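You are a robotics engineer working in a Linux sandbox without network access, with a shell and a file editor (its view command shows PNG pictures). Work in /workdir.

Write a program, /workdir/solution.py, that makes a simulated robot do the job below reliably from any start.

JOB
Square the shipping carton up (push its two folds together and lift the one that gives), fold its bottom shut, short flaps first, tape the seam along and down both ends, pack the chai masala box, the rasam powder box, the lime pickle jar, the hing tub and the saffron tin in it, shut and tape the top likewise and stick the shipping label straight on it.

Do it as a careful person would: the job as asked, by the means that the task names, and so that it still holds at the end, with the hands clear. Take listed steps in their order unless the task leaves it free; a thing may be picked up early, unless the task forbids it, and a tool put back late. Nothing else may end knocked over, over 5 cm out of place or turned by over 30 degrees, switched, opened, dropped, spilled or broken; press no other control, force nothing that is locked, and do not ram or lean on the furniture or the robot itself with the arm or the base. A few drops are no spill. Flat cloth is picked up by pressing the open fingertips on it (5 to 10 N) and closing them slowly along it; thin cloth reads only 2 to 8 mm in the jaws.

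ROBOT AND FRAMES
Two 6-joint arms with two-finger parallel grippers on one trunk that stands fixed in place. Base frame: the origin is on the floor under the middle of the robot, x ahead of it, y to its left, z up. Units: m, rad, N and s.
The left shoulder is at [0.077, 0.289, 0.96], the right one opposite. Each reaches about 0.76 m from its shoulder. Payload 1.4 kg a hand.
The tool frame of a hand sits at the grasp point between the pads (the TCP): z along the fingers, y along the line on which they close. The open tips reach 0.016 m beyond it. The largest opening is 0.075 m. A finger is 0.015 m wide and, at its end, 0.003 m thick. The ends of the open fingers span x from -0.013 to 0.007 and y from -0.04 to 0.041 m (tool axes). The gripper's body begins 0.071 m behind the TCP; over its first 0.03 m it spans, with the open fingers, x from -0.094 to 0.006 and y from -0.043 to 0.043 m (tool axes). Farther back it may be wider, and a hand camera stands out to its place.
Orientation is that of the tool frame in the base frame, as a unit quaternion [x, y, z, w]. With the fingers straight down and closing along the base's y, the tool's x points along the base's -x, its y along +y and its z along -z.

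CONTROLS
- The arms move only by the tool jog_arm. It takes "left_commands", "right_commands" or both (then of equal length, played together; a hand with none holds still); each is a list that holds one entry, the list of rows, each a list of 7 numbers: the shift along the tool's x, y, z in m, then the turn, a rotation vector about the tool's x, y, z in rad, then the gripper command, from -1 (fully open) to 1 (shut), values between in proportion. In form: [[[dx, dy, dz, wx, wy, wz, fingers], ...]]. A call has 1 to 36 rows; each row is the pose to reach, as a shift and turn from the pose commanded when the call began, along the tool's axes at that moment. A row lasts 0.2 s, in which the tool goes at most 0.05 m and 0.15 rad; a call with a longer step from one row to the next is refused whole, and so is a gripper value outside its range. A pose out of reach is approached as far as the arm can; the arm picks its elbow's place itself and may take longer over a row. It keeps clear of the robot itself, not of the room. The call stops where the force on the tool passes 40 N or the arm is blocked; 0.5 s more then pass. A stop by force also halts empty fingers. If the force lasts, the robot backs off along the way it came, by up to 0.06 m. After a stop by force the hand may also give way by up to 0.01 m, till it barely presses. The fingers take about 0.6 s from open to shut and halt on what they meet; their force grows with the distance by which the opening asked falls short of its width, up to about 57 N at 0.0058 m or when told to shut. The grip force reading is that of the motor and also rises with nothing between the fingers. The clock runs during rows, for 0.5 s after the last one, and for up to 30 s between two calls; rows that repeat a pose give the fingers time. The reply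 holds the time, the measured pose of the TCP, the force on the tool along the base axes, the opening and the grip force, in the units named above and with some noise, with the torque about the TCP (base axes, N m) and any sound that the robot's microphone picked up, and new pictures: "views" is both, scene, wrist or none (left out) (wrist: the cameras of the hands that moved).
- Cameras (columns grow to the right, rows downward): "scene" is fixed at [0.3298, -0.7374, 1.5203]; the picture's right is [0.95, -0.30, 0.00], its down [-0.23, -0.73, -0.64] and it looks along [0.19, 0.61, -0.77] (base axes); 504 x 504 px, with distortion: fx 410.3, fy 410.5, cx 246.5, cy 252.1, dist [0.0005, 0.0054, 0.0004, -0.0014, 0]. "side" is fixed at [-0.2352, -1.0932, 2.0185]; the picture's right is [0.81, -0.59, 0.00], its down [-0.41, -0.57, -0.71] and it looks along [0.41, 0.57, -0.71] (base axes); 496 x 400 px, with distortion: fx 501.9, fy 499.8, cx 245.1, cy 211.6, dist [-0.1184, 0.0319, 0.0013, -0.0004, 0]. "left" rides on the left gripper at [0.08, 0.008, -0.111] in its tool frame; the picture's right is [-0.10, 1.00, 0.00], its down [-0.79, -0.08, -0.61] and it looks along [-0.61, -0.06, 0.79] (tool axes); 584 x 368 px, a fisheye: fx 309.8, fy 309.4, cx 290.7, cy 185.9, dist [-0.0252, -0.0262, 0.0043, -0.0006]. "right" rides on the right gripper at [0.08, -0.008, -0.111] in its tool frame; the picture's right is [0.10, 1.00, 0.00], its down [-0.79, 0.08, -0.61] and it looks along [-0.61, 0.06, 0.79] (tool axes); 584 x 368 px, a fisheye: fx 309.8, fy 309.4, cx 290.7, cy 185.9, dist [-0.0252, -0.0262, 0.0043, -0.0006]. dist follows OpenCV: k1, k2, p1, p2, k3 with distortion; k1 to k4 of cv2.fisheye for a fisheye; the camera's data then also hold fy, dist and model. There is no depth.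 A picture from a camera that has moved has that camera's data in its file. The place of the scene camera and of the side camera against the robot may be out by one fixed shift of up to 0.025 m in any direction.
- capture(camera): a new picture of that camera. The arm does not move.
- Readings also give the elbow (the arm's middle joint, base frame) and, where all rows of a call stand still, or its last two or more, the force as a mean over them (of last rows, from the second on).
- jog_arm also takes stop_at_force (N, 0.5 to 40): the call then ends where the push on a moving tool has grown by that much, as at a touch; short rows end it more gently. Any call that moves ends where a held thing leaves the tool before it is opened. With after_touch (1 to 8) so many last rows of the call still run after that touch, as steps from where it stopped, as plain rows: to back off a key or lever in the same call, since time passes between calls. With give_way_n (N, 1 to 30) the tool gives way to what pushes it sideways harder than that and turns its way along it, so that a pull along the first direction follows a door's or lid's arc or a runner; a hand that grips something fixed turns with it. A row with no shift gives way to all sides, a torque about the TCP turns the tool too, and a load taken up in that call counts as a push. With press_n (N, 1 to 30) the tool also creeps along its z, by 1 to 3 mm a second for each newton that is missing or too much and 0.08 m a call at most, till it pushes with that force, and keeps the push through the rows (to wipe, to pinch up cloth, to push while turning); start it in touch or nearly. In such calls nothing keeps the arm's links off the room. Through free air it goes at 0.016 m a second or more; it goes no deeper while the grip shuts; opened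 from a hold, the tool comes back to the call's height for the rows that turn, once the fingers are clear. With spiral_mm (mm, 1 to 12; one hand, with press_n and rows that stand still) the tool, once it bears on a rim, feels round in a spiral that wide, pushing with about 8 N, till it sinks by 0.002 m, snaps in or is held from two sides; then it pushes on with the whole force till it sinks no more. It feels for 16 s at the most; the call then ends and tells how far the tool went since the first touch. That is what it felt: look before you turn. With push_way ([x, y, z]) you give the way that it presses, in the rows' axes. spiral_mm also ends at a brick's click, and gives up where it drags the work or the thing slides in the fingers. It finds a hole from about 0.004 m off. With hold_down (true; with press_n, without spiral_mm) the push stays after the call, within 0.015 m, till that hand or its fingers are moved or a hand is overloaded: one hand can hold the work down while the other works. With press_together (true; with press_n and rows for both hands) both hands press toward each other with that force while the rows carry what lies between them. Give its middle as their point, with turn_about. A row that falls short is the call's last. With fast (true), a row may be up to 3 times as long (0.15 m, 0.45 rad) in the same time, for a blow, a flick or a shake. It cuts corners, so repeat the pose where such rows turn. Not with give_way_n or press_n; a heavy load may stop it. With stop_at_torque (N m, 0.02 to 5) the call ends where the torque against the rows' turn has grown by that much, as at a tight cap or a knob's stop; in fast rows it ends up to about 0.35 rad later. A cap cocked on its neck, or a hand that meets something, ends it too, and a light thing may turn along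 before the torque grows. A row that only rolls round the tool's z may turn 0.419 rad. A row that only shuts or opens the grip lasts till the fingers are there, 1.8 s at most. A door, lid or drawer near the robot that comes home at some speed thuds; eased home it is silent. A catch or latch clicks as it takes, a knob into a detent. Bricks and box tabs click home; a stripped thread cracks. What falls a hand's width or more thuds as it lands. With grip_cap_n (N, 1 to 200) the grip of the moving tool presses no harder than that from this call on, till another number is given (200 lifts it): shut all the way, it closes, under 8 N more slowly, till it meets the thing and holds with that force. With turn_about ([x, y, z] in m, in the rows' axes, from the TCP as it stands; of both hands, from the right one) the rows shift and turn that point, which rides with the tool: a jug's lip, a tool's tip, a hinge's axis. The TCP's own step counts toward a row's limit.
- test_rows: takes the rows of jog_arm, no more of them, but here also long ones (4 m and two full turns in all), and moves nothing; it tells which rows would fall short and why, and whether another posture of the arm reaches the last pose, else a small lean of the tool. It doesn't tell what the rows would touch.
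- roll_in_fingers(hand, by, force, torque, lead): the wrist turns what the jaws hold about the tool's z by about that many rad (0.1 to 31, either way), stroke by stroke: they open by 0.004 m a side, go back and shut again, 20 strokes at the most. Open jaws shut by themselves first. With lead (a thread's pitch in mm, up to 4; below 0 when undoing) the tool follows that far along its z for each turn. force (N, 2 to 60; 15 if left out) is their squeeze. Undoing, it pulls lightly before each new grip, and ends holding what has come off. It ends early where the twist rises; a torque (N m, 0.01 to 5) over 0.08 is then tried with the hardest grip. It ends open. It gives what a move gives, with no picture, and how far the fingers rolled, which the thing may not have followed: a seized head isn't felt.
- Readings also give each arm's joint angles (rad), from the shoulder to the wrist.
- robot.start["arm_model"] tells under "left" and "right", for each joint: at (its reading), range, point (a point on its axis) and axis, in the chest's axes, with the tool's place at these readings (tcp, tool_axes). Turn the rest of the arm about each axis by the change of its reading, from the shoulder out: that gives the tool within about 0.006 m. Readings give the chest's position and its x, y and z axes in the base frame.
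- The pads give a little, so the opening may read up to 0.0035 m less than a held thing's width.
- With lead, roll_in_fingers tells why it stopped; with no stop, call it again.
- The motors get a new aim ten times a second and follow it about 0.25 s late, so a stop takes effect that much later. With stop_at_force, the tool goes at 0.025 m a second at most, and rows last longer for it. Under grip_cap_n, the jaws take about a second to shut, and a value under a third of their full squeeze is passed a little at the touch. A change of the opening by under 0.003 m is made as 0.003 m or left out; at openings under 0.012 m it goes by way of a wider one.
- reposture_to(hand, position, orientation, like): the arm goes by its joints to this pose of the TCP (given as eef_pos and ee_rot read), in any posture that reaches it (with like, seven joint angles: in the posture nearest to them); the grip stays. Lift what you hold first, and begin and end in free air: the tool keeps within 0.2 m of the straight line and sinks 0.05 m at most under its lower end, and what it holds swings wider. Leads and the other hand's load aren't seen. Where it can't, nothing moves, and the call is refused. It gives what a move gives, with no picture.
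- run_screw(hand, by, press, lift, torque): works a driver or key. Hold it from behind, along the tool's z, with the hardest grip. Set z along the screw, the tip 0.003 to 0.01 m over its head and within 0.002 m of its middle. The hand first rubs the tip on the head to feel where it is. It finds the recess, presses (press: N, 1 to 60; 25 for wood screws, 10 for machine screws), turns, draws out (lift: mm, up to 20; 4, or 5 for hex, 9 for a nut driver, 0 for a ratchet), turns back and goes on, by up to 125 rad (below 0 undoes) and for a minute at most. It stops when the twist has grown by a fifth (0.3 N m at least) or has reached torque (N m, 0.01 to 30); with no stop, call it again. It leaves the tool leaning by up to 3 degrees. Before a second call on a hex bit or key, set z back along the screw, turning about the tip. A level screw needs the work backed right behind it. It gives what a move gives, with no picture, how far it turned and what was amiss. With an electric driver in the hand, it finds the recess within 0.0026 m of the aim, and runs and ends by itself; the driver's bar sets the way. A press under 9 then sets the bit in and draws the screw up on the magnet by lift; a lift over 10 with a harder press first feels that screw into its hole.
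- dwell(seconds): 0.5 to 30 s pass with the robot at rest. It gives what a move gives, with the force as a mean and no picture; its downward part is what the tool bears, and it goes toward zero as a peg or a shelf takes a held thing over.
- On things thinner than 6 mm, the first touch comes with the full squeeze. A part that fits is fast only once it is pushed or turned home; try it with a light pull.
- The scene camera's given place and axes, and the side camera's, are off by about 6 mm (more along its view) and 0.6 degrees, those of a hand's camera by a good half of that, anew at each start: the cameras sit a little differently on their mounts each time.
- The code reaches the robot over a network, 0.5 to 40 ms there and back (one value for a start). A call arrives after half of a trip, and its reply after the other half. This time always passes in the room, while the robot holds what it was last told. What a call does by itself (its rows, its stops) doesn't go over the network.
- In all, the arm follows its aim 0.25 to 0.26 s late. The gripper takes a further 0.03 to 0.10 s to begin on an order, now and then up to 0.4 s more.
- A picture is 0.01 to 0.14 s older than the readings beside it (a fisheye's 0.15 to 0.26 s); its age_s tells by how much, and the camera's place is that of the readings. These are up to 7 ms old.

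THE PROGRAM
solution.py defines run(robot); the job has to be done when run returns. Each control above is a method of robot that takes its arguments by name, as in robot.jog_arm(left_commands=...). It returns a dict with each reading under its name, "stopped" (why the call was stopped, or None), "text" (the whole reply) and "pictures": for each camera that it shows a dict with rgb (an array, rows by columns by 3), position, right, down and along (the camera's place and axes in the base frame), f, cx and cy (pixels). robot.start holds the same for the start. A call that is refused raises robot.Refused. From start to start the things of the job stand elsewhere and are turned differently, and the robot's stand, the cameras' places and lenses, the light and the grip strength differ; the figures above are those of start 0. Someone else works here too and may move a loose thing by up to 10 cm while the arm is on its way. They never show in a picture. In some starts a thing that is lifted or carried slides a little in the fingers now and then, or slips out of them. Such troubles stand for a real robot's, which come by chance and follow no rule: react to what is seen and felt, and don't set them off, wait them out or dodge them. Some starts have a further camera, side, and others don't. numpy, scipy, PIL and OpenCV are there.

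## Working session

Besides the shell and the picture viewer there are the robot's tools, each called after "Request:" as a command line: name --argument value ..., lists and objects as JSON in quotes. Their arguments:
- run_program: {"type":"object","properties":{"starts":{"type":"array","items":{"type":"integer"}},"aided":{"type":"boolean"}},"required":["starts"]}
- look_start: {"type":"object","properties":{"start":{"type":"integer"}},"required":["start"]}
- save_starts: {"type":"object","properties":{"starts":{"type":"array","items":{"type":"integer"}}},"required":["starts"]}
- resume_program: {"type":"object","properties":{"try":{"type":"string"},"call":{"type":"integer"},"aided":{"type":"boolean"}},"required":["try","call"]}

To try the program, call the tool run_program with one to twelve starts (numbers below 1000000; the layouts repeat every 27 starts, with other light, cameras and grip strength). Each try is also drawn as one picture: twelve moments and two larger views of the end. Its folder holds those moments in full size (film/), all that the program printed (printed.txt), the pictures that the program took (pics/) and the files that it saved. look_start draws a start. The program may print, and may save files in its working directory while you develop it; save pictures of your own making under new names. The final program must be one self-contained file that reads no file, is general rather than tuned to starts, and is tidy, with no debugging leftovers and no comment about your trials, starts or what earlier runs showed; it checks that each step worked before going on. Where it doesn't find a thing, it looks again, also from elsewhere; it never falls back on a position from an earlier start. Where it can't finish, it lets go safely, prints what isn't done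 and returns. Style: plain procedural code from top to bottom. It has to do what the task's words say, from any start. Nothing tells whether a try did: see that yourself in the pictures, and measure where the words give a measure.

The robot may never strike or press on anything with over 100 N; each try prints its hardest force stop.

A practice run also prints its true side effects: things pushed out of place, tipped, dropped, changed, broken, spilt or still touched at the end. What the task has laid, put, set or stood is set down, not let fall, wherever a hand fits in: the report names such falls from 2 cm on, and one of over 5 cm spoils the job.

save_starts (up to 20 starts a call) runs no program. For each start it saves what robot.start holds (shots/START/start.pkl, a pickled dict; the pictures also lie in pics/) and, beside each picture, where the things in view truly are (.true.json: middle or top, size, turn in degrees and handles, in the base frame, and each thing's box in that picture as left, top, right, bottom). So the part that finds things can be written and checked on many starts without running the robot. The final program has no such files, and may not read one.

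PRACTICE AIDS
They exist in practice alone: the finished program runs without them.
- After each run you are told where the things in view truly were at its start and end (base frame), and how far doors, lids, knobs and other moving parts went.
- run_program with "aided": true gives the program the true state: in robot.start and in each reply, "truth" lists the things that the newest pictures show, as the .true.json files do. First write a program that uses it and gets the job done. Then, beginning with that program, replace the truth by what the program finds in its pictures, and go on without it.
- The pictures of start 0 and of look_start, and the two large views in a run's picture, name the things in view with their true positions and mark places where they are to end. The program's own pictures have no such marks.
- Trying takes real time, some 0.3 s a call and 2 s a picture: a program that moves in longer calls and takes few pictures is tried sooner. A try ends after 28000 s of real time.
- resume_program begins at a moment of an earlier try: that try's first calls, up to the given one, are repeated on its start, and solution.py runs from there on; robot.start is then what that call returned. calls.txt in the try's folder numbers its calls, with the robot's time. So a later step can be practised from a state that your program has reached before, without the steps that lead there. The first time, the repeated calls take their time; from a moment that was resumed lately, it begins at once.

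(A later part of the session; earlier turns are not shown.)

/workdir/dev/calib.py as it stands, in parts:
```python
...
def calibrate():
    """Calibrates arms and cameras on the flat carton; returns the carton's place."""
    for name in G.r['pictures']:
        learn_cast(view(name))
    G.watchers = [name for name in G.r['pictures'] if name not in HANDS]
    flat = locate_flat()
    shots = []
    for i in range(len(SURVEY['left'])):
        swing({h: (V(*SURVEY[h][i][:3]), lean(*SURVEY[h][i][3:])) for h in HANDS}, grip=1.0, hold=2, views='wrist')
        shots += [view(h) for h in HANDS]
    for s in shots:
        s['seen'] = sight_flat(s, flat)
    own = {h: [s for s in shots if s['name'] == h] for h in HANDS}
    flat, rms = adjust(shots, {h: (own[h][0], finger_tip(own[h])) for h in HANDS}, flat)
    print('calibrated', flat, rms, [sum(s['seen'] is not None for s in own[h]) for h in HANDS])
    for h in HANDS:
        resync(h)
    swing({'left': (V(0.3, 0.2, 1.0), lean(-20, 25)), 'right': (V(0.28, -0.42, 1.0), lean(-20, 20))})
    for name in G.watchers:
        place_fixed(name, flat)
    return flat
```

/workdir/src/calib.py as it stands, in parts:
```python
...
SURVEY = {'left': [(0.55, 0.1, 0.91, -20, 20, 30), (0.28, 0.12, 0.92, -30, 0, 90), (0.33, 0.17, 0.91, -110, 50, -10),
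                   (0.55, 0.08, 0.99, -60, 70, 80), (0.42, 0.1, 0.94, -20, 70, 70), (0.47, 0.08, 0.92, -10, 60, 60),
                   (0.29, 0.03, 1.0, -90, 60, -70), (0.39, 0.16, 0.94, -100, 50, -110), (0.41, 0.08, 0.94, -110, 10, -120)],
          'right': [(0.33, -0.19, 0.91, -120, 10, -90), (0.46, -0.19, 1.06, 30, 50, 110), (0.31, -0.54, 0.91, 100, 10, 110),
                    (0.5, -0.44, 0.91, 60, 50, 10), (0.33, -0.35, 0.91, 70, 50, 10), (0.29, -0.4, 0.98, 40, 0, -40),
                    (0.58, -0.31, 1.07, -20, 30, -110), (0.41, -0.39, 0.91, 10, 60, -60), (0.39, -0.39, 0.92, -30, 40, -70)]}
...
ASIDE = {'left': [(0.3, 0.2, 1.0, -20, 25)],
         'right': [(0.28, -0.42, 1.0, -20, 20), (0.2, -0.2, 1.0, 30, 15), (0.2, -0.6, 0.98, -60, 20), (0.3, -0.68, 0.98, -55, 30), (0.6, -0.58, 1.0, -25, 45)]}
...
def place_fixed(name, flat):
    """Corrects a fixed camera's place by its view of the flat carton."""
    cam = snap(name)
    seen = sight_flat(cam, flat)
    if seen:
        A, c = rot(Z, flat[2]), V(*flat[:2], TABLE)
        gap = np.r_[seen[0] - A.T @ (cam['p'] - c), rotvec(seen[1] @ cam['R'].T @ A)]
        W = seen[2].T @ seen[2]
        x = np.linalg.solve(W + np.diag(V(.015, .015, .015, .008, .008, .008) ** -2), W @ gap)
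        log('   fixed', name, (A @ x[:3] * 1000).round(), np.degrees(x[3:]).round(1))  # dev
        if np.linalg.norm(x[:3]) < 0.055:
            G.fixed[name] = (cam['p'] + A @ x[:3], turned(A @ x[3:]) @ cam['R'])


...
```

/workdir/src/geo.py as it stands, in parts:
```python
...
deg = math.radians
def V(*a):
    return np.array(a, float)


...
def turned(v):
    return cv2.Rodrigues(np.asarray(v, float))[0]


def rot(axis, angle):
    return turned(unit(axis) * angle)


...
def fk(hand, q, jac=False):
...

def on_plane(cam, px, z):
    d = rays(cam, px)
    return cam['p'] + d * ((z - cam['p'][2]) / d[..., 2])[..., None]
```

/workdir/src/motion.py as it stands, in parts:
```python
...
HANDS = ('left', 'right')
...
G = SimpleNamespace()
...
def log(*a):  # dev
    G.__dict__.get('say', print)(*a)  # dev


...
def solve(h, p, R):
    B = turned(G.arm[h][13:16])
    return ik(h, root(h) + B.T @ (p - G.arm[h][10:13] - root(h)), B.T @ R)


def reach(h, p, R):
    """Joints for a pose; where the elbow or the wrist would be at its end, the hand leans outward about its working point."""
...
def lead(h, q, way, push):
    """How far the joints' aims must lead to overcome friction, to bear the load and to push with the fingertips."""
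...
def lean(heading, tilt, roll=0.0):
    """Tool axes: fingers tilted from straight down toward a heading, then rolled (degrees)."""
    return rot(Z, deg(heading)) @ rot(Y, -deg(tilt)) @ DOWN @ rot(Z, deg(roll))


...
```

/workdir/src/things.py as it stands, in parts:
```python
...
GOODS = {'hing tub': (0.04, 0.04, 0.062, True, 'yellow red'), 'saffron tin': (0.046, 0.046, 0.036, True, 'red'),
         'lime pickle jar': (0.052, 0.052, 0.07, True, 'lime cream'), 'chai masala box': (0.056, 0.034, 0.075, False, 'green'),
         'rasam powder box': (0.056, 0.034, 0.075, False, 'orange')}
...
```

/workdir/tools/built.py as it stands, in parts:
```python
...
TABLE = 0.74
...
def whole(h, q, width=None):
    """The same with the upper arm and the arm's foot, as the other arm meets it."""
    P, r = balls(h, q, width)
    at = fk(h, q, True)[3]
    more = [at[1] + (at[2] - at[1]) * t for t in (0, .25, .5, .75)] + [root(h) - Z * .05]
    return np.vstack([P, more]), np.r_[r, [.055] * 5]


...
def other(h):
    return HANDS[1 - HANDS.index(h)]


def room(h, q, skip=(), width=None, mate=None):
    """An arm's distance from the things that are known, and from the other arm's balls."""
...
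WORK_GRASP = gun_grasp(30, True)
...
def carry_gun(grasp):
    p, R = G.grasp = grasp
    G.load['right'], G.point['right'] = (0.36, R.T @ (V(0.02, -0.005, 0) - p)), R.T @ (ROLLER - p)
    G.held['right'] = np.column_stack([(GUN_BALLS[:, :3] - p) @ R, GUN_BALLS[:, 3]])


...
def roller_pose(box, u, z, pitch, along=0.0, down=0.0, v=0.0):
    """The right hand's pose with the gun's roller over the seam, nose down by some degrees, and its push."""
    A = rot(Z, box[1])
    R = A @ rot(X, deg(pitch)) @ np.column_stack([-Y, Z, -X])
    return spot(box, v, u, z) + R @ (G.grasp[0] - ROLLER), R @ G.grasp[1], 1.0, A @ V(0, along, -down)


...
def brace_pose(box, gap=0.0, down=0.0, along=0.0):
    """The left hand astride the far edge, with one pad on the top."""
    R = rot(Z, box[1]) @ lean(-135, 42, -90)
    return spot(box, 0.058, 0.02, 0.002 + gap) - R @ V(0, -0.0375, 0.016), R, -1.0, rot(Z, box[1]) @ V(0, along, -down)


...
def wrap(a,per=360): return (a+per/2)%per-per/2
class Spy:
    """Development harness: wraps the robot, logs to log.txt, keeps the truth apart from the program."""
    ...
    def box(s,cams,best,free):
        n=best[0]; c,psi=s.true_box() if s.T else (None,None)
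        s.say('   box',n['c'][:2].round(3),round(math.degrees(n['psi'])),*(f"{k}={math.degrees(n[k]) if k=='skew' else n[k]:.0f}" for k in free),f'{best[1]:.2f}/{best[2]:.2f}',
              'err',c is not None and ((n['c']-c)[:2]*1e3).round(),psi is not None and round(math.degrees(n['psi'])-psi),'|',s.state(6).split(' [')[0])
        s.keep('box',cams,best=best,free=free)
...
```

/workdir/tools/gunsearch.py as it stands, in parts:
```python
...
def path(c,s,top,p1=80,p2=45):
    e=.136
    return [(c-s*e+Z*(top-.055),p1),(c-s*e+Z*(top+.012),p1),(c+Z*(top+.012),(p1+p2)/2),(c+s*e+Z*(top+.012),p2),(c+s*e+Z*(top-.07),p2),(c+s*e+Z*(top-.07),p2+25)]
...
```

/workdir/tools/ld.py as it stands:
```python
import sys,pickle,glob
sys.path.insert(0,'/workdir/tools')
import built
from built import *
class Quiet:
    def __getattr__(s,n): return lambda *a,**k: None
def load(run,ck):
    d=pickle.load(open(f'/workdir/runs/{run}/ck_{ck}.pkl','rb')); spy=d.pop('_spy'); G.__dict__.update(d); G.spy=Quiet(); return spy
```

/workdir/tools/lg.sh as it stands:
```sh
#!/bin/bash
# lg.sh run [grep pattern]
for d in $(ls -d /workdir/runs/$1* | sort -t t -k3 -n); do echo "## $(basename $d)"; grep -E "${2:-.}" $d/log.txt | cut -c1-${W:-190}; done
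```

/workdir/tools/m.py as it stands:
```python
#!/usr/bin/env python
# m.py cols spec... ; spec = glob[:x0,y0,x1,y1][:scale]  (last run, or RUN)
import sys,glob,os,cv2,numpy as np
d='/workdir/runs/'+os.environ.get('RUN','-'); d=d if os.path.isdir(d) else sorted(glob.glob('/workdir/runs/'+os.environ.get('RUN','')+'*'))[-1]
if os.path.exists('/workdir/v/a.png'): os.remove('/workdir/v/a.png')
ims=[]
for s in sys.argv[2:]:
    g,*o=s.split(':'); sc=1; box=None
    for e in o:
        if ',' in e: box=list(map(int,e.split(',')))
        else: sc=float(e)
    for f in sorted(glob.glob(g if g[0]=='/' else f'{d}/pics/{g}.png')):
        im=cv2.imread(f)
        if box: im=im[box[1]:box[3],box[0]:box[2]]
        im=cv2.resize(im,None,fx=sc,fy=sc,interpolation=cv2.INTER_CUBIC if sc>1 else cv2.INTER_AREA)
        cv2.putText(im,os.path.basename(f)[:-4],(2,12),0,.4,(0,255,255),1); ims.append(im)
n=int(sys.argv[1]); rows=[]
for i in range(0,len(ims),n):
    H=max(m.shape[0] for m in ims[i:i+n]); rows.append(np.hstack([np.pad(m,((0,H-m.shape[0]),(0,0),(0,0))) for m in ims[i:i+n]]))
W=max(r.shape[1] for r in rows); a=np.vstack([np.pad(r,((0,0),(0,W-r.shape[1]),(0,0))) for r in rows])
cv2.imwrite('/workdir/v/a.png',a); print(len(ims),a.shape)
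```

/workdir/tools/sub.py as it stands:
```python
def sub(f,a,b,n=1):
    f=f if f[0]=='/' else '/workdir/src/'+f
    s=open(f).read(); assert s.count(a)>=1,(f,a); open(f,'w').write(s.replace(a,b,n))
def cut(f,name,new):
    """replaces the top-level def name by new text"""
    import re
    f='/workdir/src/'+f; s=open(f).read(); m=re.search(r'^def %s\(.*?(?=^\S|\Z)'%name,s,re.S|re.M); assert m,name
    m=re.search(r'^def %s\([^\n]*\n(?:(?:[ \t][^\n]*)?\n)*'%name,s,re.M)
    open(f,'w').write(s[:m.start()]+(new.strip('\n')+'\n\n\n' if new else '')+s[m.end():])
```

```bash
cd /workdir; cp bak/src_100/calib.py src/calib.py; cat > /tmp/e2.py <<'EOF'
import sys; sys.path.insert(0,'/workdir/tools')
from sub import *
sub('calib.py',"'right': (V(0.28, -0.42, 1.0), lean(-20, 20))}","'right': (V(0.2, -0.2, 1.0), lean(30, 15))}")
sub('calib.py',"""        G.fixed[name] = (cam['p'] + A @ x[:3], turned(A @ x[3:]) @ cam['R'])""","""        log('   fixed', name, (A @ x[:3] * 1000).round(), np.degrees(x[3:]).round(1))  # dev
        if np.linalg.norm(x[:3]) < 0.055:
            G.fixed[name] = (cam['p'] + A @ x[:3], turned(A @ x[3:]) @ cam['R'])""")
cut('motion.py','dwell','')
cut('geo.py','rays','')
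s=open('/workdir/src/geo.py').read(); s=s[:s.index('def on_plane(')].rstrip()+'\n'; open('/workdir/src/geo.py','w').write(s)
EOF
python3 /tmp/e2.py; python3 tools/build.py; cat > /tmp/a.py <<'EOF'
import sys; sys.path.insert(0,'/workdir/tools')
from ld import *
load('100_start9',1)
for h in HANDS: print(solve(h,*ASIDE[h]), room(h,solve(h,*ASIDE[h])[0],mate=whole(other(h),solve(other(h),*ASIDE[other(h)])[0])))
q0=solve('right',V(*SURVEY['right'][-1][:3]),lean(*SURVEY['right'][-1][3:]))[0]; q1=solve('right',*ASIDE['right'])[0]
l0=solve('left',V(*SURVEY['left'][-1][:3]),lean(*SURVEY['left'][-1][3:]))[0]; l1=solve('left',*ASIDE['left'])[0]
for t in np.linspace(0,1,6): print(round(room('right',q0+(q1-q0)*t,mate=whole('left',l0+(l1-l0)*t)),3),end=' ')
EOF
python3 /tmp/a.py; tools/lg.sh 100_start9 'gun|laid|== ckpt' | sed -n 1,60p; tools/lg.sh 100_start2 'gun|laid|== ckpt|stopped' | sed -n 1,50p
```

```text
(array([ 0.4216, -0.2635,  1.991 ,  0.9837,  1.6001,  0.0662]), np.float64(0.5512818097243495)) 0.04611963023329305
(array([ 0.6287, -0.4764,  2.0957,  1.2629,  1.5985,  0.1016]), np.float64(0.2720851013529706)) 0.10201245225473116
0.13 0.129 0.129 0.136 0.11 0.102 ## 100_start9
[27 52s]    found gun [ 0.4861 -0.547   0.0177] 0.95 0.84
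[27 52s]      err gun [0. 1.] 1 tilt 0
[33 60s]    gun at hover [-0.003 -0.    -0.003] 0.9791 0.8038
[33 60s]      err gun [-2.  0.] 1 tilt 0
[37 65s]    gripped gun 0.0219 57.2
[45 76s]      err gun [-5.  1.] 0 tilt 0
[81 121s] == ckpt 1 call 81 16:41:30 cpu 6
[116 180s] == ckpt 2 call 116 16:43:15 cpu 9
[126 204s] == ckpt 3 call 126 16:44:03 cpu 9
[183 323s] == ckpt 4 call 183 16:46:58 cpu 11
[190 335s]    gun at hover [ 0.001 -0.003  0.006] 0.9831 0.8726
[190 335s]      err gun [-3. -2.] 0 tilt 0
[194 340s]    gripped gun 0.0219 56.8
[198 352s]      gun tack true-model vuz [-4.  5. -5.] tilt 88 88 roller [  -7. -104.   44.]
[199 354s]      gun tack pressed true-model vuz [-2.  2. -3.] tilt 90 90 roller [  1. -77.  16.]
[223 394s]      gun leg true-model vuz [-2. -1. -3.] tilt 89 90 roller [   2. -133.  -39.]
[224 396s]      gun leg true-model vuz [-3. -0. -3.] tilt 87 88 roller [  -9. -125.  -21.]
[225 397s]      gun leg trimmed true-model vuz [-3. -0. -4.] tilt 87 88 roller [  -5. -126.  -14.]
[229 404s]      gun top true-model vuz [-1.  4. -2.] tilt 90 90 roller [  1. -92.  15.]
[230 407s]      gun top true-model vuz [-2.  2. -2.] tilt 90 90 roller [  1. -31.  15.]
[231 411s]      gun top true-model vuz [-1.  2. -4.] tilt 91 91 roller [ 1. 41. 17.]
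[237 421s]      gun leg true-model vuz [-0.  4. -8.] tilt 89 89 roller [ -3. 129. -15.]
[238 423s]      gun leg true-model vuz [ 0.  4. -7.] tilt 89 89 roller [ -3. 129. -40.]
[246 435s]    laid True ++++++++++++++++++++++++++++++++++++++- +++++++++++++++++++++++++
[261 463s]      err gun [-8. -4.] 0 tilt 0
[261 463s] == ckpt 5 call 261 16:49:43 cpu 13
[287 524s] == ckpt 6 call 287 16:50:36 cpu 15
[390 676s] == ckpt 7 call 390 16:53:22 cpu 20
[436 767s] == ckpt 8 call 436 16:57:32 cpu 22
[441 777s]    gun at hover [0.004 0.003 0.015] 0.981 0.8329
[441 777s]      err gun [-3. -2.] 1 tilt 0
[445 782s]    gripped gun 0.0219 57.2
[450 795s]      gun tack true-model vuz [-4.  3. -6.] tilt 88 89 roller [  -6. -105.   46.]
[451 798s]      gun tack pressed true-model vuz [-2.  2. -3.] tilt 90 90 roller [  1. -78.  15.]
[476 838s]      gun leg true-model vuz [-3. -0. -3.] tilt 89 90 roller [   2. -131.  -40.]
[477 840s]      gun leg true-model vuz [-3. -1. -3.] tilt 88 89 roller [  -5. -129.  -18.]
[478 841s]      gun leg trimmed true-model vuz [-3. -2. -3.] tilt 87 89 roller [  -4. -128.  -13.]
[483 849s]      gun top true-model vuz [-2.  3. -3.] tilt 90 90 roller [  0. -92.  15.]
[484 852s]      gun top true-model vuz [-3.  1. -3.] tilt 90 90 roller [  1. -30.  15.]
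[485 855s]      gun top true-model vuz [-3.  0. -4.] tilt 90 91 roller [ 3. 41. 16.]
[490 864s]      gun leg true-model vuz [-1.  4. -7.] tilt 89 89 roller [ -4. 131. -14.]
[491 866s]      gun leg true-model vuz [-1.  3. -6.] tilt 89 89 roller [ -3. 131. -41.]
[499 879s]    laid True +++++++-+++++++++++++++++++++++++++++++ +++++++++++++++++++++++++
[505 892s]      err gun [-7. -3.] -5 tilt 0
[505 892s] == ckpt 9 call 505 17:04:01 cpu 24
## 100_start2
[27 51s]    found gun [ 0.5434 -0.5896  0.4871] 0.97 0.89
[27 51s]      err gun [-1.  1.] 0 tilt 0
[33 60s]    gun at hover [ 0.001 -0.001 -0.008] 0.9838 0.8927
[33 60s]      err gun [-0. -1.] 0 tilt 0
[37 64s]    gripped gun 0.0219 51.1
[44 73s]      err gun [ 0. -4.] 0 tilt 0
[44 73s] == ckpt 1 call 44 16:40:50 cpu 6
[132 195s] == ckpt 2 call 132 16:44:20 cpu 9
[135 202s]    >> stopped in row 6 (right hand): the held thing left the tool; the commanded pose is now the measured one [0.2, 0.7, 0.6] [-0.9, 1.2, 0.3]
[142 217s] == ckpt 3 call 142 16:45:00 cpu 9
[199 333s] == ckpt 4 call 199 16:47:15 cpu 11
[205 343s]    gun at hover [-0.001  0.003  0.033] 0.994 0.8607
[205 343s]      err gun [-1. -0.] 1 tilt 0
[209 348s]    gripped gun 0.0218 52.2
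[213 359s]      gun tack true-model vuz [-1.  4. -2.] tilt 87 89 roller [  -6. -101.   47.]
[214 362s]      gun tack pressed true-model vuz [-1.  3. -0.] tilt 89 90 roller [  1. -75.  14.]
[239 402s]      gun leg true-model vuz [-1. -2. -5.] tilt 89 90 roller [  -1. -130.  -40.]
[240 404s]      gun leg true-model vuz [-0. -4. -4.] tilt 88 89 roller [  -5. -126.  -19.]
[241 405s]      gun leg trimmed true-model vuz [-0. -3. -5.] tilt 87 88 roller [  -4. -127.  -16.]
[245 412s]      gun top true-model vuz [  2.   1. -10.] tilt 92 91 roller [  4. -98.  24.]
[246 415s]      gun top true-model vuz [  2.  -2. -10.] tilt 92 92 roller [  4. -38.  24.]
[247 419s]      gun top true-model vuz [  1.  -2. -11.] tilt 93 92 roller [ 3. 36. 25.]
[254 430s]      gun leg true-model vuz [ -0.   0. -16.] tilt 91 91 roller [  3. 134.  -9.]
[255 431s]      gun leg true-model vuz [  1.  -1. -17.] tilt 90 90 roller [ -1. 132. -38.]
[263 444s]    laid True -+     +++++++++++++++++++++++----++++-    ++++++++++++++++++--++
[271 459s]      err gun [-14.  -7.] 0 tilt 0
[277 462s]    gun at hover [0.015 0.002 0.032] 0.9833 0.8342
[277 462s]      err gun [ 1. -5.] 1 tilt 0
[281 468s]    gripped gun 0.0218 51.5
[293 490s]      gun leg true-model vuz [-6. -2. -8.] tilt 88 90 roller [  -3. -128.  -42.]
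[294 491s]      gun leg true-model vuz [-5. -3. -7.] tilt 87 89 roller [  -6. -125.  -20.]
[295 493s]      gun leg trimmed true-model vuz [-6. -3. -8.] tilt 87 88 roller [  -4. -125.  -16.]
[300 501s]      gun top true-model vuz [-4.  1. -6.] tilt 90 91 roller [  3. -95.  20.]
[301 503s]      gun top true-model vuz [-4. -1. -7.] tilt 90 91 roller [  1. -37.  20.]
[302 507s]      gun top true-model vuz [-4. -0. -9.] tilt 90 91 roller [ 2. 34. 22.]
[308 518s]    >> stopped in row 2 (left hand): the arm was blocked (hand on something outside); the commanded pose is now the measured one [1.6, 0.3, 1.7] [-1.1, 0.5, -2.4]
[308 518s]      gun leg true-model vuz [ -5.   0. -13.] tilt 90 90 roller [  4. 139. -15.]
[309 520s]    >> stopped in row 5 (left hand): the arm was blocked (hand on something outside); the commanded pose is now the measured one [-0.2, -0.3, 1.1] [0.1, 0.9, -1.7]
[309 520s]      gun leg trimmed true-model vuz [ -6.   1. -13.] tilt 90 91 roller [ -0. 137.  -9.]
[310 522s]    >> heard: rip | stopped in row 6 (left hand): the arm was blocked (hand on something outside); the commanded pose is now the measured [1.3, 0.2, 3.0] [-0.1, 0.1, -1.8]
[310 522s]      gun leg true-model vuz [ -5.   0. -13.] tilt 90 91 roller [ -0. 136. -35.]
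[311 524s]    >> stopped in row 5 (left hand): the arm was blocked (hand on something outside); the commanded pose is now the measured one [0.4, 0.6, 2.4] [0.0, -1.0, -1.3]
[311 524s]      gun leg trimmed true-model vuz [ -6.   0. -13.] tilt 90 90 roller [ -1. 138. -43.]
[312 526s]    >> stopped in row 7 (left hand): the arm was blocked (hand on something outside); the commanded pose is now the measured one [1.0, 0.9, 3.0] [-0.1, 0.6, -2.7]
[319 538s]    laid True -+++   ++++++++++++++++++++++++---++++- +  +++++++++++++++++++-++
[334 565s]      err gun [-11.  -9.] -3 tilt 0
[334 565s] == ckpt 5 call 334 16:51:45 cpu 15
```

```bash
cd /workdir; cat > /tmp/a.py <<'EOF'
import sys; sys.path.insert(0,'/workdir/tools')
from ld import *
import re
for s in (0,1,2,3,5,9,12):
    load(f'100_start{s}',4)
    L=[l for l in open(f'/workdir/runs/100_start{s}/log.txt')]
    idx=[i for i,l in enumerate(L) if 'laid' in l]
    for i in idx:
        l=[x for x in L[:i] if ' box ' in x][-1]; m=re.search(r'box \[ *(\S+) +(\S+) *\] (-?\d+)',l); box=(V(float(m[1]),float(m[2]),.927 if not any('ckpt 6' in x for x in L[:i]) else .844),deg(float(m[3])))
        j=max([0]+[k for k in idx if k<i]); nb=sum('blocked' in x for x in L[j:i])
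        G.load['left']=None; G.point['left']=V(0,-.0375,.016); out=[]
        for al in (0,-2.8,2.1,2.8):
            e=brace_pose(box,0,18,al); q=reach('left',*e[:2]); d=lead('left',q,np.zeros(6),e[3]); out.append(f"{np.linalg.norm(fk('left',q+d)[0]-fk('left',q)[0])*1e3:.0f}/{np.abs(d).max():.2f}")
        carry_gun(WORK_GRASP)
        for a in ((-.094,.014,74,0,9),(.116,.014,42,1,9),(-.134,-.04,84,8),(.134,-.04,40,-8)):
            e=roller_pose(box,*a); q=reach('right',*e[:2]); d=lead('right',q,np.zeros(6),e[3]); out.append(f"R{np.linalg.norm(fk('right',q+d)[0]-fk('right',q)[0])*1e3:.0f}/{np.abs(d).max():.2f}")
        print(s,box[0].round(3),m[3],'blocked',nb,*out)
EOF
python3 /tmp/a.py
```

```text
0 [ 0.44  -0.134  0.927] 47 blocked 0 112/0.25 106/0.26 117/0.24 118/0.24 R43/0.10 R30/0.11 R73/0.20 R58/0.20
0 [ 0.435 -0.136  0.927] 46 blocked 0 111/0.25 105/0.26 116/0.25 118/0.24 R43/0.10 R29/0.11 R72/0.20 R58/0.20
0 [ 0.433 -0.137  0.927] 45 blocked 0 110/0.25 105/0.26 115/0.25 117/0.25 R43/0.10 R29/0.11 R72/0.20 R59/0.20
1 [ 0.434 -0.138  0.927] 47 blocked 0 114/0.25 108/0.25 119/0.24 121/0.24 R42/0.10 R29/0.11 R72/0.19 R58/0.21
2 [ 0.446 -0.146  0.927] 50 blocked 0 120/0.24 114/0.25 125/0.23 127/0.23 R42/0.10 R29/0.11 R74/0.19 R55/0.20
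2 [ 0.447 -0.147  0.927] 51 blocked 5 121/0.24 115/0.25 126/0.23 128/0.22 R42/0.10 R29/0.11 R74/0.19 R55/0.20
3 [ 0.443 -0.135  0.927] 49 blocked 0 117/0.24 111/0.25 122/0.24 124/0.23 R42/0.10 R29/0.11 R73/0.19 R57/0.20
5 [ 0.438 -0.136  0.927] 48 blocked 0 115/0.25 110/0.26 120/0.24 122/0.24 R41/0.10 R29/0.11 R73/0.19 R57/0.20
9 [ 0.436 -0.136  0.927] 43 blocked 0 113/0.26 107/0.26 117/0.25 118/0.25 R43/0.10 R30/0.11 R70/0.20 R60/0.21
9 [ 0.424 -0.152  0.844] 45 blocked 0 119/0.25 110/0.25 127/0.24 129/0.24 R44/0.10 R27/0.11 R72/0.19 R59/0.21
12 [ 0.443 -0.145  0.927] 45 blocked 0 115/0.25 110/0.26 120/0.25 121/0.25 R42/0.10 R29/0.11 R72/0.20 R59/0.20
12 [ 0.436 -0.157  0.844] 45 blocked 0 120/0.25 111/0.26 127/0.24 130/0.24 R44/0.10 R27/0.11 R72/0.19 R58/0.21
```

```bash
cd /workdir; tools/lg.sh 100_ ' put |slot ' | cut -c1-110 | awk 'NR<=75'
```

```text
## 100_start0
[63 97s]    put lime pickle jar 0.0516 [-1.  1.  1.]
[386 683s]    slot saffron tin 0.002 -75 [  0.01  -30.     49.      0.046]
[404 710s]    put saffron tin 0.0448 [ 2. -1.  2.]
[409 714s]    slot hing tub 0.005 -103 [ 0.021 15.    49.     0.04 ]
[423 733s]    slot hing tub 0.005 -103 [ 0.02 15.   49.    0.04]
[439 760s]    put hing tub 0.0389 [ 2. -3.  7.]
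[444 764s]    slot lime pickle jar 0.003 -78 [ 0.025  0.    34.     0.052]
[458 782s]    slot lime pickle jar 0.003 -78 [ 0.025  0.    34.     0.052]
[478 807s]    slot lime pickle jar 0.003 -78 [ 0.025  0.    34.     0.052]
[490 821s]    slot lime pickle jar 0.003 -78 [ 0.025  0.    34.     0.052]
[509 848s]    slot lime pickle jar 0.003 -78 [ 0.025  0.    34.     0.052]
[521 862s]    slot lime pickle jar 0.003 -78 [ 0.025  0.    34.     0.052]
## 100_start1
[63 97s]    put lime pickle jar 0.0512 [-0.  0.  1.]
[80 124s]    put chai masala box 0.033 [2. 2. 1.]
[319 584s]    slot saffron tin 0.002 -75 [ 0.006  0.    49.     0.046]
[336 614s]    put saffron tin 0.0449 [ 2.  2. -1.]
[358 640s]    put rasam powder box 0.033 [-2. -0.  4.]
[390 674s]    put lime pickle jar 0.0512 [-1. -3.  3.]
[410 696s]    put chai masala box 0.033 [-2. -1.  2.]
## 100_start2
[66 98s]    put chai masala box 0.0331 [2. 0. 1.]
[110 153s]    put lime pickle jar 0.0512 [-1. -1.  2.]
## 100_start3
[63 98s]    put saffron tin 0.0448 [1. 1. 1.]
[111 158s]    put chai masala box 0.0329 [-0. -1. 17.]
[299 524s]    slot saffron tin 0.002 -67 [ 0.016 45.    49.     0.046]
[317 551s]    put saffron tin 0.0448 [ 3.  4. -0.]
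[322 555s]    slot hing tub 0.003 -100 [  0.011 -45.     41.      0.04 ]
[335 576s]    slot hing tub 0.003 -100 [  0.005 -75.     41.      0.04 ]
[347 593s]    slot hing tub 0.003 -100 [  0.005 -90.     41.      0.04 ]
[364 617s]    slot hing tub 0.003 -100 [  0.016 -45.     41.      0.04 ]
[378 636s]    slot hing tub 0.003 -100 [  0.003 -75.     41.      0.04 ]
[390 653s]    slot hing tub 0.003 -100 [  0.008 -60.     41.      0.04 ]
## 100_start5
[77 115s]    put rasam powder box 0.0332 [-2. -1.  4.]
[115 162s]    put hing tub 0.0389 [ 3. -3.  4.]
## 100_start7
[59 93s]    put chai masala box 0.0332 [-0.  1.  1.]
## 100_start9
[62 96s]    put lime pickle jar 0.0515 [-2. -0.  1.]
[79 118s]    put chai masala box 0.0333 [ 0. -1.  2.]
[287 524s]    slot saffron tin 0.002 -72 [  0.023 -45.     49.      0.046]
[302 548s]    put saffron tin 0.0445 [ 1. -1. -0.]
[307 553s]    slot hing tub 0.004 -90 [ 0.024  0.    49.     0.04 ]
[320 578s]    put hing tub 0.0376 [ 1. -2.  2.]
[325 583s]    slot lime pickle jar 0.001 -70 [ 0.024 30.    38.     0.052]
[342 611s]    put lime pickle jar 0.0515 [ 12. -17.  28.]
[347 615s]    slot chai masala box -0.002 -90 [  0.025 -26.98   30.      0.034]
[364 643s]    put chai masala box 0.0331 [ 9. -7. 27.]
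[369 648s]    slot rasam powder box 0.007 -90 [  0.011 284.114  18.      0.034]
[385 672s]    put rasam powder box 0.0331 [-0.  0.  6.]
## 100_start12
[59 89s]    put lime pickle jar 0.051 [2. 1. 4.]
[82 114s]    put hing tub 0.0388 [ 1. -0.  3.]
[294 523s]    slot saffron tin 0.002 -67 [ 0.015 75.    49.     0.046]
[313 556s]    put saffron tin 0.0438 [ 1. -2.  1.]
[318 561s]    slot hing tub 0.004 -90 [  0.024 -75.     49.      0.04 ]
[333 588s]    put hing tub 0.0374 [ 0. -3.  1.]
[338 592s]    slot lime pickle jar 0.002 -70 [  0.025 -15.     38.      0.052]
[355 617s]    put lime pickle jar 0.051 [ 2. -0.  2.]
[360 622s]    slot chai masala box -0 -75 [ 0.024 22.581 24.     0.034]
[376 647s]    put chai masala box 0.0331 [ 3. -4. 18.]
[381 651s]    slot rasam powder box 0.007 -85 [ 0.025 21.454 18.     0.034]
[398 678s]    put rasam powder box 0.0332 [-4.  1.  9.]
```

```bash
cd /workdir; for s in 9 12; do awk '/== 5 /,/== 7 /' runs/100_start$s/log.txt | grep -E " box | put |stopped|heard|clamp|legs" | cut -c1-170; echo; done; ls runs/100_start9/pics | sed -n 1,400p | awk -F_ '{print $1"_"$2}' | grep png | tr '\n' ' ' | cut -c1-2600
```

```text
[267 473s]    box [ 0.434 -0.134] -4 0.99/0.96 err [0. 4.] -1 | 
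[270 483s]    clamp [  7. 124.   2.] [ -10. -125.   -1.]
[278 504s]    box [ 0.426 -0.141] 4 0.99/0.96 err [-0. -2.] 0 | 
[278 504s]    legs [1 1 1 1 1 1]
[287 524s]    box [ 0.436 -0.146] -2 0.99/0.96 err [-1. -3.] 0 | 
[302 548s]    put saffron tin 0.0445 [ 1. -1. -0.]
[307 553s]    box [ 0.44  -0.153] 0 1.00/0.96 err [ 0. -3.] -1 | 
[320 578s]    put hing tub 0.0376 [ 1. -2.  2.]
[325 583s]    box [ 0.44  -0.153] 0 1.00/0.96 err [ 0. -3.] 0 | 
[342 611s]    put lime pickle jar 0.0515 [ 12. -17.  28.]
[347 615s]    box [ 0.44  -0.153] 0 1.00/0.96 err [-0. -3.] 0 | 
[347 615s]    slot chai masala box -0.002 -90 [  0.025 -26.98   30.      0.034]
[352 621s]    found chai masala box [ 0.3346  0.1587 -0.486 ] 0.95 0.72
[352 621s]      err chai masala box [-1.  0.] -1 tilt 0
[357 628s]    gripped chai masala box 0.0331 0.034
[364 643s]    put chai masala box 0.0331 [ 9. -7. 27.]
[369 648s]    box [ 0.44  -0.153] 0 1.00/0.97 err [-0. -3.] 0 | 
[369 648s]    slot rasam powder box 0.007 -90 [  0.011 284.114  18.      0.034]
[373 652s]    found rasam powder box [0.4822 0.275  1.7785] 0.96 0.79
[373 652s]      err rasam powder box [ 4. -1.] -1 tilt 0
[378 659s]    gripped rasam powder box 0.0333 0.034
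[385 672s]    put rasam powder box 0.0331 [-0.  0.  6.]
[390 676s]    box [ 0.44  -0.153] 0 1.00/0.97 err [ 0. -3.] 0 | 

[282 492s]    box [ 0.445 -0.139] -2 0.97/0.96 err [4. 1.] 1 | 
[286 502s]    clamp [  1. 124.   1.] [  -4. -127.   -2.]
[294 523s]    box [ 0.447 -0.143] 3 0.97/0.93 err [ 1. -1.] 0 | 
[294 523s]    legs [0 1 1 1 1 1]
[313 556s]    put saffron tin 0.0438 [ 1. -2.  1.]
[318 561s]    box [ 0.455 -0.149] 5 0.97/0.91 err [ 3. -0.] 0 | 
[333 588s]    put hing tub 0.0374 [ 0. -3.  1.]
[338 592s]    box [ 0.455 -0.149] 5 0.97/0.91 err [ 3. -0.] 0 | 
[355 617s]    put lime pickle jar 0.051 [ 2. -0.  2.]
[360 622s]    box [ 0.455 -0.15 ] 5 0.96/0.92 err [ 4. -1.] 1 | 
[360 622s]    slot chai masala box -0 -75 [ 0.024 22.581 24.     0.034]
[364 627s]    found chai masala box [0.4057 0.2926 0.3169] 0.94 0.8
[364 627s]      err chai masala box [7. 5.] 0 tilt 0
[369 633s]    gripped chai masala box 0.0331 0.034
[376 647s]    put chai masala box 0.0331 [ 3. -4. 18.]
[381 651s]    box [ 0.459 -0.15 ] 5 0.96/0.94 err [ 5. -1.] 0 | 
[381 651s]    slot rasam powder box 0.007 -85 [ 0.025 21.454 18.     0.034]
[386 658s]    found rasam powder box [0.4972 0.3159 0.3247] 0.94 0.88
[386 658s]      err rasam powder box [4. 5.] 0 tilt 0
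[391 664s]    gripped rasam powder box 0.0332 0.034
[398 678s]    put rasam powder box 0.0332 [-4.  1.  9.]
[403 682s]    box [ 0.457 -0.15 ] 5 0.96/0.95 err [ 4. -1.] 1 | 

000_left.png 000_right.png 000_scene.png 000_side.png 001_scene.png 004_left.png 004_right.png 005_left.png 005_right.png 007_left.png 007_right.png 009_left.png 009_right.png 010_left.png 010_right.png 012_left.png 012_right.png 013_left.png 013_right.png 015_left.png 015_right.png 016_left.png 016_right.png 019_scene.png 020_scene.png 021_side.png 023_left.png 024_right.png 027_left.png 028_right.png 030_left.png 031_right.png 032_scene.png 033_side.png 038_right.png 039_scene.png 040_side.png 059_left.png 060_scene.png 061_side.png 081_left.png 082_scene.png 083_side.png 100_left.png 101_right.png 102_scene.png 103_side.png 113_left.png 114_right.png 115_scene.png 116_side.png 136_left.png 137_right.png 138_scene.png 139_side.png 148_left.png 149_right.png 150_scene.png 151_side.png 158_left.png 159_right.png 160_scene.png 161_side.png 167_left.png 168_right.png 169_scene.png 170_side.png 180_left.png 181_scene.png 182_side.png 189_scene.png 190_side.png 191_right.png 198_left.png 199_scene.png 200_side.png 201_right.png 211_right.png 212_scene.png 213_side.png 218_right.png 219_scene.png 220_side.png 235_left.png 236_scene.png 237_side.png 243_left.png 244_scene.png 245_side.png 277_left.png 278_scene.png 279_side.png 285_left.png 286_scene.png 287_side.png 297_left.png 298_right.png 299_scene.png 300_side.png 309_left.png 310_right.png 311_scene.png 312_side.png 318_left.png 319_right.png 320_scene.png 321_side.png 323_left.png 324_scene.png 325_side.png 339_right.png 340_scene.png 341_side.png 344_left.png 345_scene.png 346_side.png 357_right.png 358_scene.png 359_side.png 363_left.png 364_scene.png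 365_side.png 379_right.png 380_scene.png 381_side.png 384_left.png 385_scene.png 386_side.png 401_right.png 402_scene.png 403_side.png 405_left.png 406_scene.png 407_side.png 422_right.png 423_scene.png 424_side.png 426_left.png 427_right.png 428_scene.png 429_side.png 438_left.png 439_scene.png 440_side.png 446_scene.png 447_side.png 448_right.png 456_left.png 457_scene.png 458_side.png 459_right.png 468_right.png 469_scene.png 470_side.png 473_right.png 474_scene.png 475_side.png 490_left.png 491_scene.png 492_side.png 499_left.png 500_scene.png 501_side.png 532_left.png 533_scene.png 534_side.png 
```

```bash
cd /workdir; RUN=100_start9 tools/m.py 3 '357_right' '379_right' '401_right' '422_right' '423_scene:130,130,400,360:2' '424_side:130,100,400,330:2'
```

```text
6 (828, 1752, 3)
```

View /workdir/v/a.png

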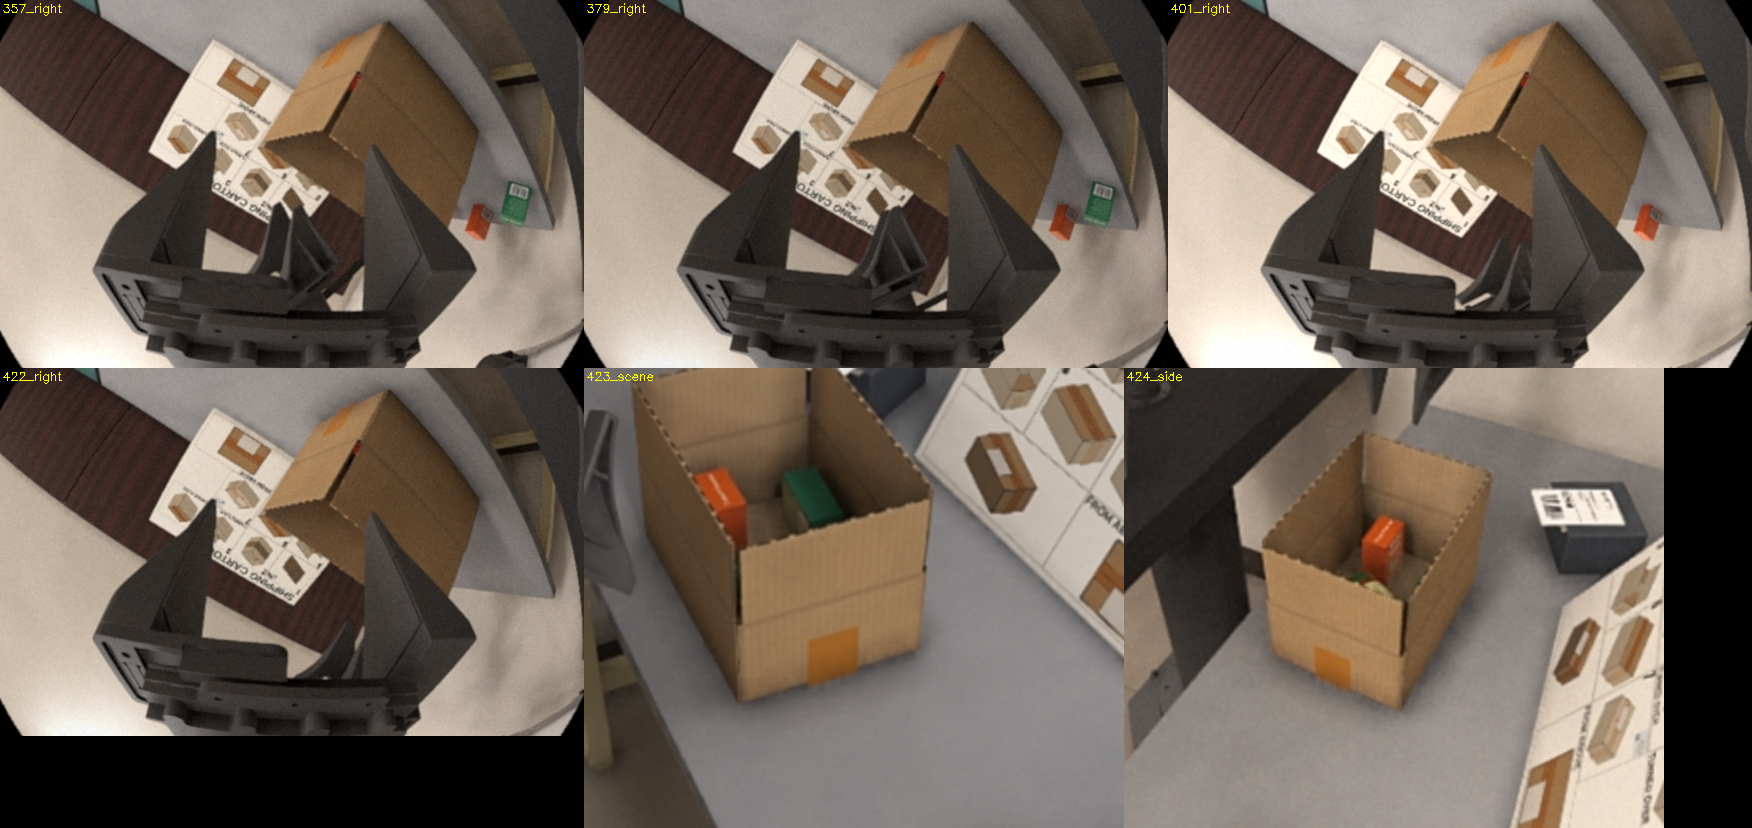

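```bash
cd /workdir; cat > /tmp/a.py <<'EOF'
import sys; sys.path.insert(0,'/workdir/tools')
from ld import *
for s in (9,12,0):
    print('##',s)
    for ck in (7,9):
        try: spy=load(f'100_start{s}',ck)
        except Exception: continue
        T=spy['T']; S=Spy.__new__(Spy); S.__dict__.update(spy)
        c=(V(*T['shipping carton left wall']['centre'])+V(*T['shipping carton right wall']['centre']))/2; yaw=wrap(T['shipping carton']['yaw']+90,180)
        print(ck,c,yaw,spy['n'],{k:spy['seen'][k] for k in ('shipping carton left wall','shipping carton right wall')})
        for n in GOODS: print('   ',n,((V(*T[n]['centre'])-V(*c[:2],TABLE))@rot(Z,deg(yaw))*1e3).round(),'tilt',T[n]['tilt'],'seen',spy['seen'][n])
EOF
python3 /tmp/a.py; ls runs/100_start9/film; tail -30 runs/100_start9/printed.txt | cut -c1-250
```

```text
## 9
7 [ 0.441 -0.158  0.792] 0.0 390 {'shipping carton left wall': 390, 'shipping carton right wall': 390}
    hing tub [-30. -79.  38.] tilt 0 seen 390
    saffron tin [ 29. -79.  25.] tilt 0 seen 322
    lime pickle jar [-5. -9. 30.] tilt 90 seen 390
    chai masala box [59. 50. 35.] tilt 90 seen 390
    rasam powder box [-28.  70.  45.] tilt 0 seen 390
9 [ 0.4245 -0.1595  0.792 ] 45.0 505 {'shipping carton left wall': 505, 'shipping carton right wall': 504}
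    hing tub [-64. -45.  38.] tilt 0 seen 413
    saffron tin [ -18. -120.   25.] tilt 0 seen 403
    lime pickle jar [  5. -13.  29.] tilt 90 seen 433
    chai masala box [ 90. -16.  35.] tilt 90 seen 422
    rasam powder box [45. 59. 45.] tilt 0 seen 440
## 12
7 [ 0.45   -0.1465  0.792 ] 4.0 403 {'shipping carton left wall': 403, 'shipping carton right wall': 403}
    hing tub [-23. -88.  38.] tilt 0 seen 403
    saffron tin [ 29. -77.  25.] tilt 0 seen 335
    lime pickle jar [  7. -30.  41.] tilt 7 seen 403
    chai masala box [36. 51. 45.] tilt 0 seen 403
    rasam powder box [-30.  63.  45.] tilt 0 seen 403
9 [ 0.427 -0.148  0.792] 44.0 523 {'shipping carton left wall': 523, 'shipping carton right wall': 523}
    hing tub [-56. -67.  38.] tilt 0 seen 425
    saffron tin [-10. -92.  25.] tilt 0 seen 335
    lime pickle jar [  7. -42.  41.] tilt 7 seen 468
    chai masala box [81. -1. 45.] tilt 0 seen 446
    rasam powder box [39. 52. 45.] tilt 0 seen 446
## 0
00_0s.png
01_60s.png
02_126s.png
03_204s.png
04_335s.png
05_436s.png
06_504s.png
07_590s.png
08_680s.png
09_767s.png
10_825s.png
11_892s.png
```

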